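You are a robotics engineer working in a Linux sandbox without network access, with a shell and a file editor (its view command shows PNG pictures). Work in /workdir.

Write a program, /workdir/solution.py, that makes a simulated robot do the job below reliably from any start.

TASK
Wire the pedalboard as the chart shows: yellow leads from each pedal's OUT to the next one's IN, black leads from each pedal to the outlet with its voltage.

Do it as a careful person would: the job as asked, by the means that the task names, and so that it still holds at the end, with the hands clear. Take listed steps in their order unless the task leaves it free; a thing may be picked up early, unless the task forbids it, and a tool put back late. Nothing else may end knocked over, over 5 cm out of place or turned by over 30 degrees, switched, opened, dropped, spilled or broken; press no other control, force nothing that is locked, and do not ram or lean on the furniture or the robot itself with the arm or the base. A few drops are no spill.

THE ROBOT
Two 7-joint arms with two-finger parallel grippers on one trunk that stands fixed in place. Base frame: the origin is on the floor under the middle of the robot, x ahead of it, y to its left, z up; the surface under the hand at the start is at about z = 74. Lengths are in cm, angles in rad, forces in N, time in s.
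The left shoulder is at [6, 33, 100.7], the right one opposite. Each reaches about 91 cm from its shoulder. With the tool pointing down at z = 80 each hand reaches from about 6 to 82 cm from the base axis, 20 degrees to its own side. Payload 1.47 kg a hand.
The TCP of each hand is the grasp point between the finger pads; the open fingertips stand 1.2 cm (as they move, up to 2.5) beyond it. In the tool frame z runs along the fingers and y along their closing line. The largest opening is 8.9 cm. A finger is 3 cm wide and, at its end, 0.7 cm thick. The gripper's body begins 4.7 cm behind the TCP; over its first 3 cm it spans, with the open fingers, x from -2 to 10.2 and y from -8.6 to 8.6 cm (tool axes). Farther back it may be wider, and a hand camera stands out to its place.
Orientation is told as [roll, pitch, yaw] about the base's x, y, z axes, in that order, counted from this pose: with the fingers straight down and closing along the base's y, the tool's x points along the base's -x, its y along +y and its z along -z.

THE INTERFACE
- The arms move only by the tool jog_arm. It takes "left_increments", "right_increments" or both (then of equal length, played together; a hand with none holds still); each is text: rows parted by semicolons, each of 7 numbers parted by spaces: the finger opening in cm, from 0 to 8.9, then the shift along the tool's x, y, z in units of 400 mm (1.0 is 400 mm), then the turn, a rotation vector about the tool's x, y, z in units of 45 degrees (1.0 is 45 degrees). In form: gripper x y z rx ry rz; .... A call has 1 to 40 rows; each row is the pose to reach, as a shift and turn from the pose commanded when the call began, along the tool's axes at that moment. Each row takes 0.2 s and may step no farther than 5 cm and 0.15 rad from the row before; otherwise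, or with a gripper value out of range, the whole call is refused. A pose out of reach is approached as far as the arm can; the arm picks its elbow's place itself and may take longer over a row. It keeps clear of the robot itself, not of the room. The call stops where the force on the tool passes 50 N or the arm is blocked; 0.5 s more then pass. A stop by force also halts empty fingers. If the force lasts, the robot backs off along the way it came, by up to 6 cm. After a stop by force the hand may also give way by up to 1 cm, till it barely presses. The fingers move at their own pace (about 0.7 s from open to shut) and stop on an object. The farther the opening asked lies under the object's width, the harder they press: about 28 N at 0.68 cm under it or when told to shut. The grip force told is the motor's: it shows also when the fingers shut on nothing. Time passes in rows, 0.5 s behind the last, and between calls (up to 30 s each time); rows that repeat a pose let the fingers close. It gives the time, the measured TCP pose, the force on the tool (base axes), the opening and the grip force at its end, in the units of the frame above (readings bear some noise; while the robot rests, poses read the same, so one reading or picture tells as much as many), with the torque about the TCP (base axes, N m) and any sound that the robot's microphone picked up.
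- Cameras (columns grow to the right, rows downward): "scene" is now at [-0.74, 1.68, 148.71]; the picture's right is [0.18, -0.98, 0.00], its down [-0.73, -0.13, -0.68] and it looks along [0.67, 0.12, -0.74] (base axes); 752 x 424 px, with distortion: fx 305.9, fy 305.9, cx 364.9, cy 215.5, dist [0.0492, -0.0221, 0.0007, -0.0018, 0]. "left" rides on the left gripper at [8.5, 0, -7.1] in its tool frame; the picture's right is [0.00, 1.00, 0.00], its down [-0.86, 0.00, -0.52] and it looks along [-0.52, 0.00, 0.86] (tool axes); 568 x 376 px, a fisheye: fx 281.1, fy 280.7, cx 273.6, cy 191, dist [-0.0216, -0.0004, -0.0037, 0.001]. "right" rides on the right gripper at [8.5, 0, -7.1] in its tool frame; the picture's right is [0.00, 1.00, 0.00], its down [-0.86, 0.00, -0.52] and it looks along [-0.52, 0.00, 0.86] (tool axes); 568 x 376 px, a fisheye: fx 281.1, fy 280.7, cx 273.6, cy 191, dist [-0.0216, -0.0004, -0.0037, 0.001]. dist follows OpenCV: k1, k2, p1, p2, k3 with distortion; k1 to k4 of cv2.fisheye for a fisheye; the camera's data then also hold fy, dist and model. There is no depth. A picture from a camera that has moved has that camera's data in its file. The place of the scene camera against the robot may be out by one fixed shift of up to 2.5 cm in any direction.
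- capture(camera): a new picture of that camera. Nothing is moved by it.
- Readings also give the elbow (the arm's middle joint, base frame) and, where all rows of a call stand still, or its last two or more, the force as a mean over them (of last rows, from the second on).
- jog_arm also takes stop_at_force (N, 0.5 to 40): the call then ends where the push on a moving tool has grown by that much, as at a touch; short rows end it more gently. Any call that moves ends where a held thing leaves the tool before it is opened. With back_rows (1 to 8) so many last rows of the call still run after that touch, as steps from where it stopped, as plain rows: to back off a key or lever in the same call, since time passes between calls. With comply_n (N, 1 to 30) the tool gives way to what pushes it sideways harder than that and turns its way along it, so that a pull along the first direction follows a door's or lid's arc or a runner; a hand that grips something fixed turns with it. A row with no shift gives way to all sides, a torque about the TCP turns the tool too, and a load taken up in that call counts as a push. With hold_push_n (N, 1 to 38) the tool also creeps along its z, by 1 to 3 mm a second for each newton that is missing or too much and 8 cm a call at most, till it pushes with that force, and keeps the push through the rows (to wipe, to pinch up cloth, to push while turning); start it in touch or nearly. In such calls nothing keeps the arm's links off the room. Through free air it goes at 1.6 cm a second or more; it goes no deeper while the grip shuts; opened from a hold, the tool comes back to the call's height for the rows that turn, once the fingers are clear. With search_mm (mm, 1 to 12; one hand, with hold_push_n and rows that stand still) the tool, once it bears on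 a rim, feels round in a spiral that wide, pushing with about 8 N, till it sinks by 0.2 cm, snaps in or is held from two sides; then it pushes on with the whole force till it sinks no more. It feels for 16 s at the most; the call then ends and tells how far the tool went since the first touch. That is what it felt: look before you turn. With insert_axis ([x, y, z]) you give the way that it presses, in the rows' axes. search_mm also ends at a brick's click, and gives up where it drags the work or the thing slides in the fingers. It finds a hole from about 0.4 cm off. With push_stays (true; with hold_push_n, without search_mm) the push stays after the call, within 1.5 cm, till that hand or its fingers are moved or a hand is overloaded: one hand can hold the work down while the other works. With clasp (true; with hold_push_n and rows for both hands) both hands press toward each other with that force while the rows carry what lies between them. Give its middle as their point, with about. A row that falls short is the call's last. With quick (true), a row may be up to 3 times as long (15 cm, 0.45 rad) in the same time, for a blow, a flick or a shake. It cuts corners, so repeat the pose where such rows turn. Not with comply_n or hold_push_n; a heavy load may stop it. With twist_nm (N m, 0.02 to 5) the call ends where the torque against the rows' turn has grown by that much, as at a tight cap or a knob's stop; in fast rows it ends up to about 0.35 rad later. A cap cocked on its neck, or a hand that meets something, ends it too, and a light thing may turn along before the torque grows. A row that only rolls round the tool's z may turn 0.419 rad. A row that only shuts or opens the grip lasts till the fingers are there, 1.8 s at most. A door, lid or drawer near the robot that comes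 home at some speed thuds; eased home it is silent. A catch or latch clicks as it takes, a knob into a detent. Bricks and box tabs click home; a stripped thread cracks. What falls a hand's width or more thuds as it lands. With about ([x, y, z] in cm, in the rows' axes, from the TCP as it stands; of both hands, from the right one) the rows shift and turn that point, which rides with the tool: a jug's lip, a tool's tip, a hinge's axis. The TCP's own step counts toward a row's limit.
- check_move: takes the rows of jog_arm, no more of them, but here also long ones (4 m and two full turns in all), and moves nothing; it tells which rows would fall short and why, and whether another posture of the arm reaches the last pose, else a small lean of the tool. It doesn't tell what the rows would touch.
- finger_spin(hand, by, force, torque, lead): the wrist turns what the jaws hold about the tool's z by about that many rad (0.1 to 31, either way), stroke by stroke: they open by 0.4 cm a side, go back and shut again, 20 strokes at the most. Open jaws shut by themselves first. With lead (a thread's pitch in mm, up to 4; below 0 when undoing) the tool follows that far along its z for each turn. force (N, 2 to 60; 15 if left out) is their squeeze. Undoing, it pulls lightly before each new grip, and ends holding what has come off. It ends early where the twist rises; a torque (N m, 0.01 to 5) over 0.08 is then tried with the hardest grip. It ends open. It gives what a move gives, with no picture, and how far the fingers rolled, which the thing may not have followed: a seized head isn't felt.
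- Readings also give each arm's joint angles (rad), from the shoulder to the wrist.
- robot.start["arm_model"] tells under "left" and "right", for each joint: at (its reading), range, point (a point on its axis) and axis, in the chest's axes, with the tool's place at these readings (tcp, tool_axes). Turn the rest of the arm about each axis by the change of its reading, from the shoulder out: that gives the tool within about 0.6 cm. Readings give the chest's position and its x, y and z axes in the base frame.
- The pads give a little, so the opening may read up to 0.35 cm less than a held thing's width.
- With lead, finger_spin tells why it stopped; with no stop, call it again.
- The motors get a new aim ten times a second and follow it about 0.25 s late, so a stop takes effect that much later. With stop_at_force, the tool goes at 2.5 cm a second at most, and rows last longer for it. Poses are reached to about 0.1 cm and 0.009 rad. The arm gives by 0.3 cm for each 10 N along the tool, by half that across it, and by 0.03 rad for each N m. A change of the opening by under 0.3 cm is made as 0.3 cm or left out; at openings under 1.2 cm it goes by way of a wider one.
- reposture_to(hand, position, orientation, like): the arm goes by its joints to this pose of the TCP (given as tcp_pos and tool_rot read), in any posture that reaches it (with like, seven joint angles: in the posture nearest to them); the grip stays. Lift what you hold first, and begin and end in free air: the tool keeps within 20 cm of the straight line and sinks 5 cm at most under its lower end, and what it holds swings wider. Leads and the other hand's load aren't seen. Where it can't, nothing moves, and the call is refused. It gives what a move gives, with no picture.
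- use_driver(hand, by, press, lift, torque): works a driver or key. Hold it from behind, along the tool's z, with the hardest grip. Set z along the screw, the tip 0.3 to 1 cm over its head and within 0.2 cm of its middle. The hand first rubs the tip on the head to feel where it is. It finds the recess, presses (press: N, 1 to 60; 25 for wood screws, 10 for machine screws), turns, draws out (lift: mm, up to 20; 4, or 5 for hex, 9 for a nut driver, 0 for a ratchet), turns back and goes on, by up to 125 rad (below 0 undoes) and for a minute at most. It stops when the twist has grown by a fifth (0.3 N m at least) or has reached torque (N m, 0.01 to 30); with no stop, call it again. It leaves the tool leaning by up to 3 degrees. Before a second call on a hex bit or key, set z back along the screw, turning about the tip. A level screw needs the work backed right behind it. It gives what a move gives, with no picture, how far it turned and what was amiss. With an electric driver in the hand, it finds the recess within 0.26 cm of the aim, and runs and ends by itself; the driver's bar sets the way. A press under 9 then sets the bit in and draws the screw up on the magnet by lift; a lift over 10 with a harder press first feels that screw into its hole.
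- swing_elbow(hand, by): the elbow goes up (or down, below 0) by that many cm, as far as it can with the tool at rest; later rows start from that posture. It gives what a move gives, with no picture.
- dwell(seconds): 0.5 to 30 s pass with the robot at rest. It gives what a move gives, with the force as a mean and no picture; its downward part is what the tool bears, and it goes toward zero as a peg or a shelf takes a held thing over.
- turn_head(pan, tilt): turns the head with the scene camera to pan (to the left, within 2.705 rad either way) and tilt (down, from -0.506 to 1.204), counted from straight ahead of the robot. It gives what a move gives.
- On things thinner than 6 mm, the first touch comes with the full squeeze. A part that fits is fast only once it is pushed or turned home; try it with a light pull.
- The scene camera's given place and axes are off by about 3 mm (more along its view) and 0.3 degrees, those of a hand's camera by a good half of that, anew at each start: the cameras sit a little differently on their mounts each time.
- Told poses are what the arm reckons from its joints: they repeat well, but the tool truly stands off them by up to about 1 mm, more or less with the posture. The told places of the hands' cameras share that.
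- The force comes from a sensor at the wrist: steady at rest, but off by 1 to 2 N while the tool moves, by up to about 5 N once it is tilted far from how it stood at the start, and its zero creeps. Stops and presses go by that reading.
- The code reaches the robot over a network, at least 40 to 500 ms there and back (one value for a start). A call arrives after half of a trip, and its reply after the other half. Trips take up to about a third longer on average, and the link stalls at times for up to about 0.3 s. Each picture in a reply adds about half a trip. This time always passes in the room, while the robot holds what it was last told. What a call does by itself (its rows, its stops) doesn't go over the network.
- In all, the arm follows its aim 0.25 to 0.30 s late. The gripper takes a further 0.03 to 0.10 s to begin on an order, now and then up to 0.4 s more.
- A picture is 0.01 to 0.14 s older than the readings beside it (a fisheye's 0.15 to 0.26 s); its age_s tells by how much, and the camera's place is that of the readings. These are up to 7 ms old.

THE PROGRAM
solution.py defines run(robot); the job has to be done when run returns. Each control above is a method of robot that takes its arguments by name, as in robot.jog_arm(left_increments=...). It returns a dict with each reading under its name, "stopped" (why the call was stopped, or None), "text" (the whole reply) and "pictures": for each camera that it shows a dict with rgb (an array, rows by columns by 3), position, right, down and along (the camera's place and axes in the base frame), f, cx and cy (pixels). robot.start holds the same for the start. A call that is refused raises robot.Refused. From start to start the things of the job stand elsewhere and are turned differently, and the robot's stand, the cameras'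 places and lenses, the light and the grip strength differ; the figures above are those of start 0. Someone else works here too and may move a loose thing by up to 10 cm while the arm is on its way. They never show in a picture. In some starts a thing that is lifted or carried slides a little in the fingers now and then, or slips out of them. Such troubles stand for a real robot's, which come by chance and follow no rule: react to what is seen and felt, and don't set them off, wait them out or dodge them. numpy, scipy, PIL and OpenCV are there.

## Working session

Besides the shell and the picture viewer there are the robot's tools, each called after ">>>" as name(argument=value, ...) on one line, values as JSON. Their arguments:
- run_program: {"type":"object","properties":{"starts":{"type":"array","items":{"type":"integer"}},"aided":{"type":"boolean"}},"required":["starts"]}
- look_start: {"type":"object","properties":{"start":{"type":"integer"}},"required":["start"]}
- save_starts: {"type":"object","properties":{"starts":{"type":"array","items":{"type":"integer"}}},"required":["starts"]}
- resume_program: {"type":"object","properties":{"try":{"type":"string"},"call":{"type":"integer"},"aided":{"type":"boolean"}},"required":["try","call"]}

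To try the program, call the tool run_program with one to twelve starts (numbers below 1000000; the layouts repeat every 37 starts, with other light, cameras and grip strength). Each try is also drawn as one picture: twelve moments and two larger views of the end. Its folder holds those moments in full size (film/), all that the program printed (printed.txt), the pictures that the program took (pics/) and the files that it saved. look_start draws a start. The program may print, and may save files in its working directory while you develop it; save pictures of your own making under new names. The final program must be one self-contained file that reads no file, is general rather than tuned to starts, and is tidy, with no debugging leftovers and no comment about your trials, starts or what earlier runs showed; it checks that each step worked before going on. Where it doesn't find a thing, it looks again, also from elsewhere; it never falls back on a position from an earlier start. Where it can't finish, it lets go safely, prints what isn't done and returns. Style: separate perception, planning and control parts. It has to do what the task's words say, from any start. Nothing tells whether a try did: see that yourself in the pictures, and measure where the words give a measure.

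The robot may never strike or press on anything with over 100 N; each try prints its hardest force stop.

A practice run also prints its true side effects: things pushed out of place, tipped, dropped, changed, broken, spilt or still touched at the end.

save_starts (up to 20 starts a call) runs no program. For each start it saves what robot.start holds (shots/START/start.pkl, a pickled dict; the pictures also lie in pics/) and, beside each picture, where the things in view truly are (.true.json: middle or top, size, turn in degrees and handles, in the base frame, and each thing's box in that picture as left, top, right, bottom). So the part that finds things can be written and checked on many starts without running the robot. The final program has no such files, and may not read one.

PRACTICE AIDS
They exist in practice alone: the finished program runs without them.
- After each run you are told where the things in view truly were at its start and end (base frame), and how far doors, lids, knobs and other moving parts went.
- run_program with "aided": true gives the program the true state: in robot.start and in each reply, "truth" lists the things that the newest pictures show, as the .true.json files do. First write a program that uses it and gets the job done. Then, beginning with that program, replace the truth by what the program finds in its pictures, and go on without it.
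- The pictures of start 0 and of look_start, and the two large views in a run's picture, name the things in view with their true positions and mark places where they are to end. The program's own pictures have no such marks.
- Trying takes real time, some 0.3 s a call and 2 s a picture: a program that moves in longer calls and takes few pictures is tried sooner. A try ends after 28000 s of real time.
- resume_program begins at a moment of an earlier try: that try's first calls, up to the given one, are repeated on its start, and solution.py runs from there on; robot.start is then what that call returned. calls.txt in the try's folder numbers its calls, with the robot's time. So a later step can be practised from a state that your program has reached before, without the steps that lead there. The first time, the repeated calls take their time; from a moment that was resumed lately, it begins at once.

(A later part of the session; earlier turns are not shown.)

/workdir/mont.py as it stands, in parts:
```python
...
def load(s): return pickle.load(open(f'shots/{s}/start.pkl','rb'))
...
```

View /workdir/v/b.png

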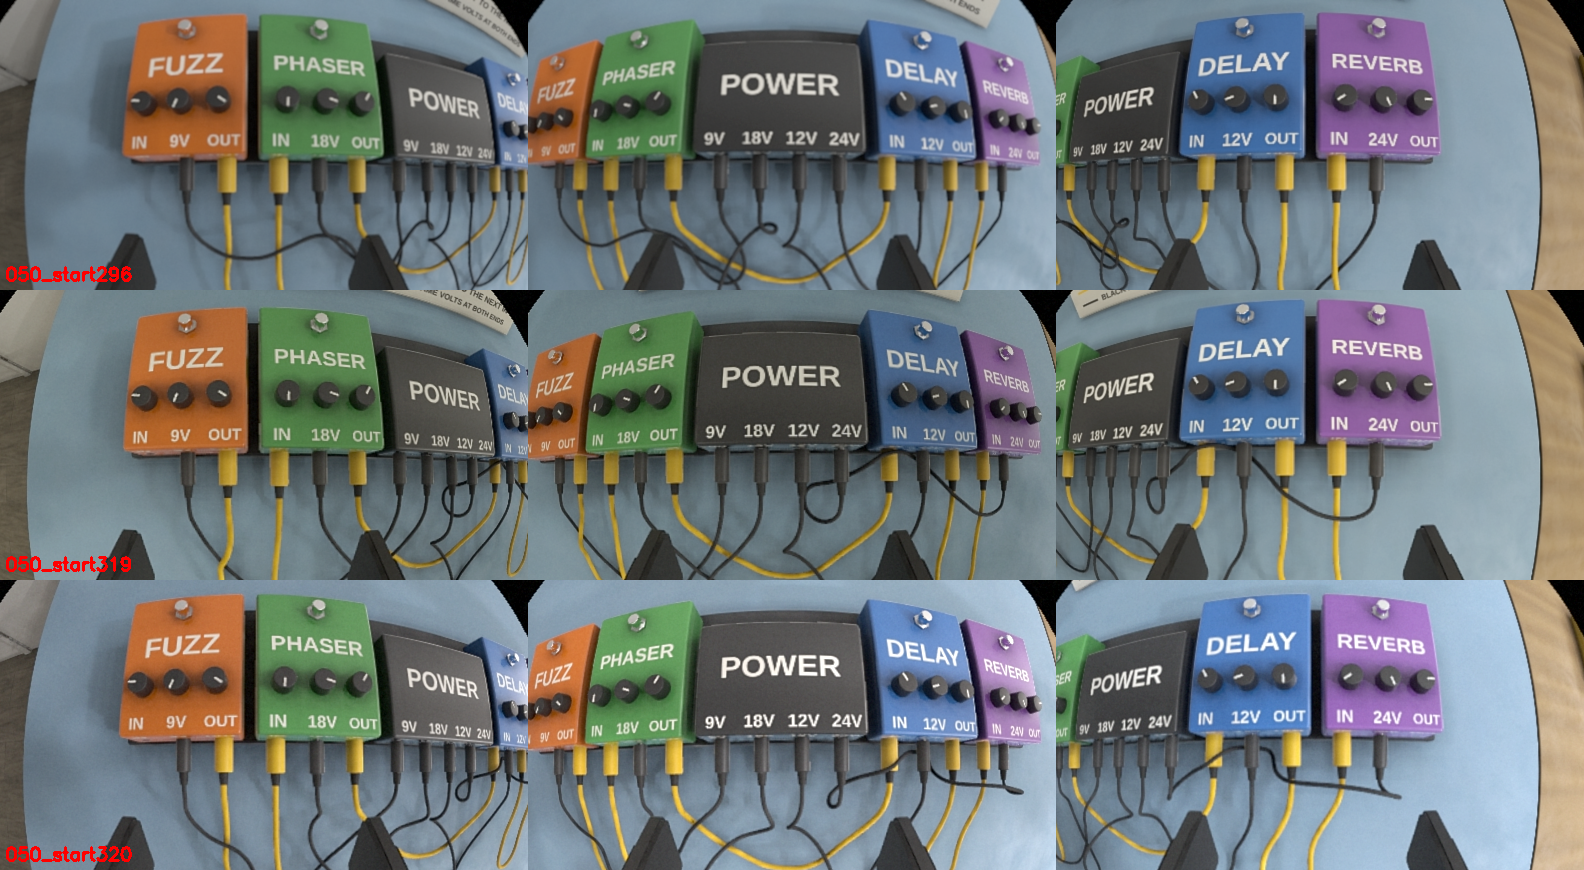

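View /workdir/v/a.png

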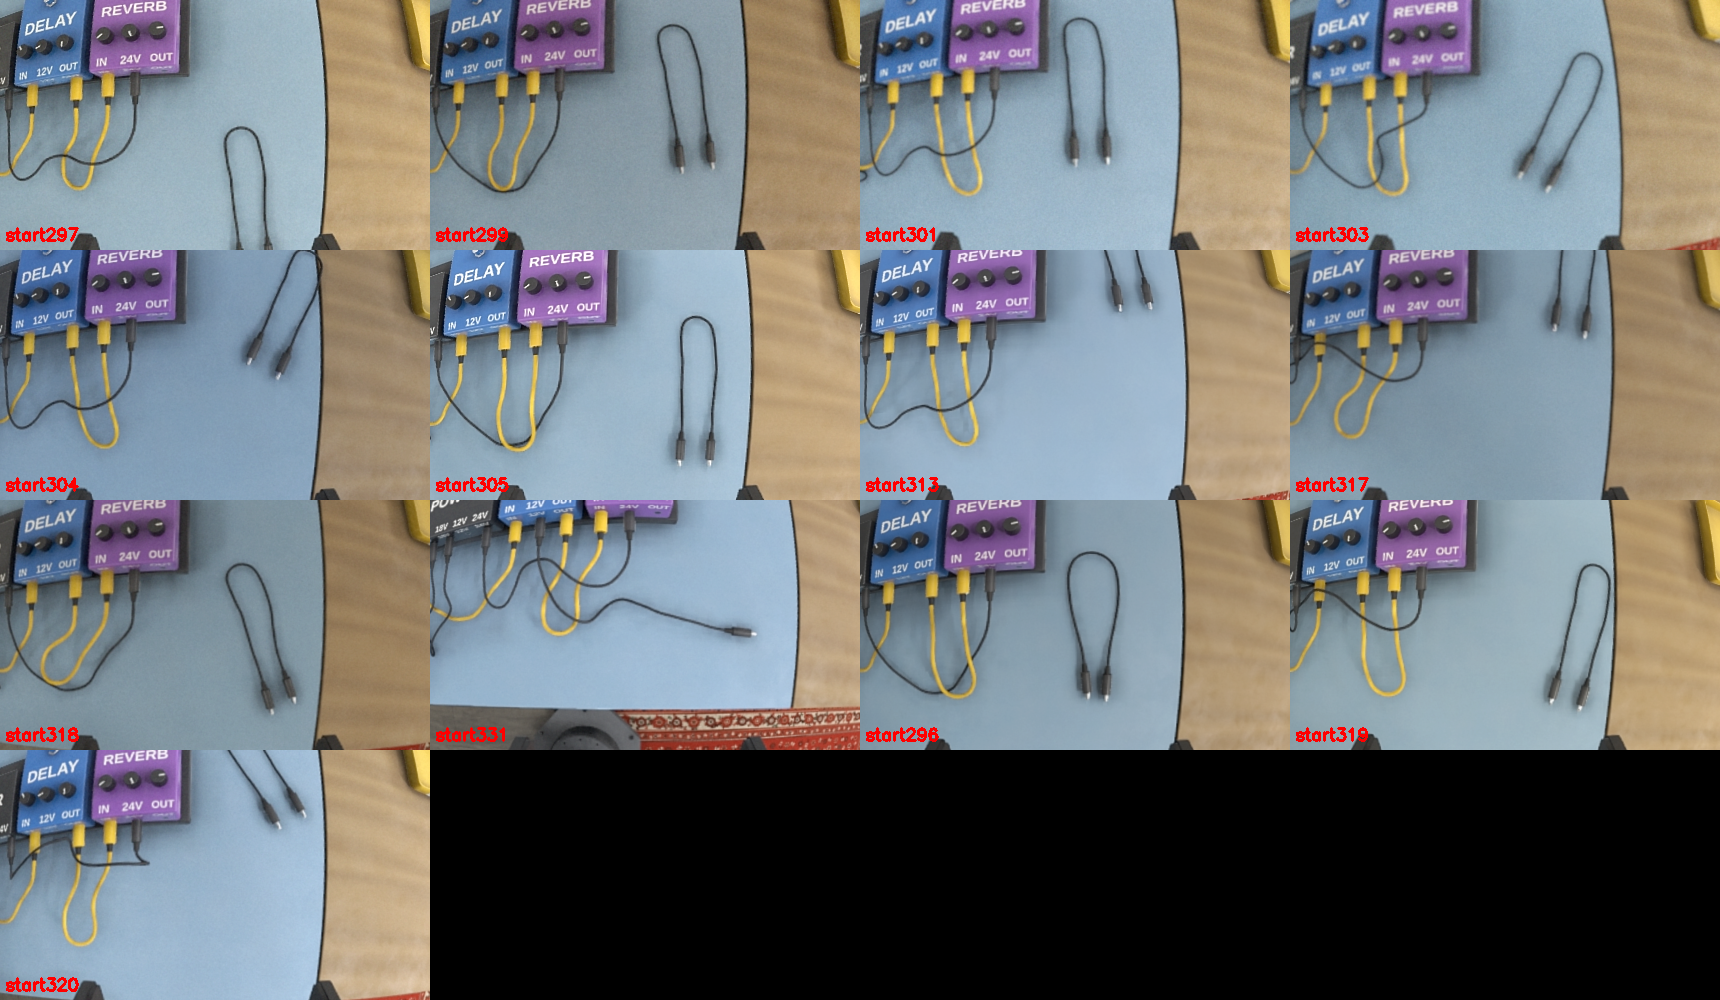

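```bash
cd /workdir && python - <<'EOF'
import cv2,numpy as np,glob,json
ims=[]
for d in sorted(glob.glob('runs/048_*')+glob.glob('runs/050_*')):
    fs=sorted(glob.glob(f'{d}/pics/*.png'),key=lambda f:int(f.split('/')[-1].split('_')[0]))[3:]
    z=[json.load(open(f[:-3]+'json'))['position'][2] for f in fs]
    s=''.join('g' if v<87 else 'S' if v>107 else 'i' if v>97 else 'p' if (k and z[k-1]<87) else 'r' if v<90 else 'h' for k,v in enumerate(z))
    print(d[5:],'grips',s.count('g'),'at socket',s.count('p'),s[:110])
    if '298' not in d:
        for k,c in enumerate(s):
            if c=='g' and s[k+1]!='p' or c=='p' and s.count('p')>14 and k>len(s)-22:
                im=cv2.imread(fs[k])[80:330,150:400].copy(); cv2.putText(im,f'{d[-3:]}:{k}{c}',(3,16),0,0.55,(0,0,255),2); ims.append(im)
ims+=[np.zeros_like(ims[0])]*(-len(ims)%6)
cv2.imwrite('v/a.png',np.vstack([np.hstack(ims[i:i+6]) for i in range(0,len(ims),6)]))
EOF
```

```text
048_start297 grips 14 at socket 14 SSSShgpShgpShgpShgpShgpShShgpShgpShgpShgpShgpShgpShgpShgpShgpiii
048_start298 grips 33 at socket 12 SSSShgpShgpShgpShgpShgpShgpShgpShgpShgSSShgSSShgSSShgSSShgSSShgpShgpShgpShgpShgSSShgSSShgSSShgSSShgSSShgSSShgS
048_start299 grips 14 at socket 14 SSSShgpShgpShgpShgpShShgpShgpShgpShgpShgpShgpShgpShgpShgpShgpiii
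048_start301 grips 14 at socket 14 SSSShgpShShShgpShgpShgpShgpShgpShgpShgpShSrShgpShgpShgpShgpShgpShgpiii
048_start302 grips 14 at socket 14 SSSShgpShgpShgpShgprrrShgpShgpShgpShgpShgpShgpShgpShgpShgpShgpiii
048_start303 grips 15 at socket 14 SSSShgpShgpShgpShShgpShgpShgpShgpShgpShShgpSSSShhSSSShSSSShgSSShShgpShgpShgpShgpShgpiii
048_start304 grips 14 at socket 14 SSSShgpSSShShShgpShgpShgpShgpShgpShgpShgpShgpShgpShgpShgpShgpShgpiii
048_start305 grips 14 at socket 14 SSSShgpShgpShgpShgpShgpShShgpShShShShgpShgpShgpShgpShgpShgpShgpShgpiii
048_start313 grips 14 at socket 14 SSSShgpShgpShgpShgpShgpShgpShgpShgpShgpSSSShgpShgpShgpShgpShgpiii
048_start317 grips 14 at socket 14 SSSShgpShgpShgpShgpShgpShShgpSrShgpShgpShgpSSSShShgpShgpShgpShgpShgpiii
048_start318 grips 14 at socket 14 SSSShgpShgpShgpShgpShgpShgpShSrShgpShgpShgpShgpShgpShgpShgpShgpiii
048_start331 grips 15 at socket 15 SSSShgpShgpShgpShgpShgpShgpShShgpShgpShgpShgpShShShShgpShgpShgpShgpSSShgpiii
050_start296 grips 14 at socket 14 SSSShgpShgpShgpShgpShgpShShgpSrShgpShgpShgpShgpShgpShgpShShgpShgpriii
050_start319 grips 14 at socket 14 SSSShgpShgpShgpShgpShgpShShgpShShShgpShgpShgpSSSShShgpShgpShgpShgpShgpiii
050_start320 grips 14 at socket 14 SSSShgpShgpShgpShgpShgpShgpShShgpSSSShSSShgpShgpSSSShSSShgpShShgpShgpShgpShgpiii
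```

View /workdir/v/a.png

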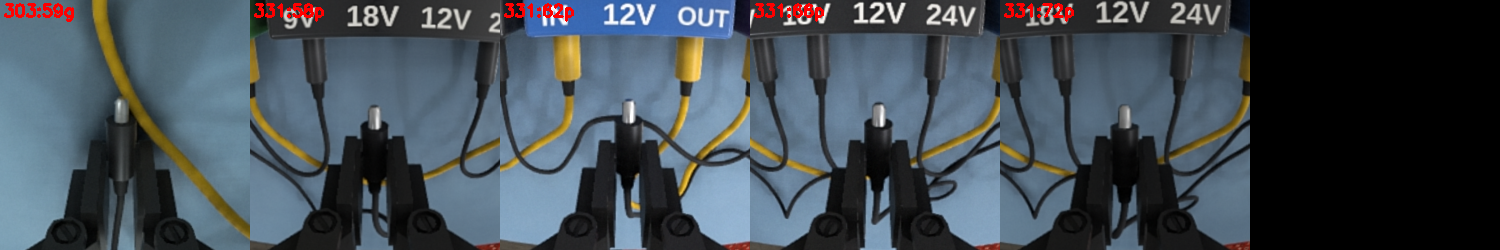

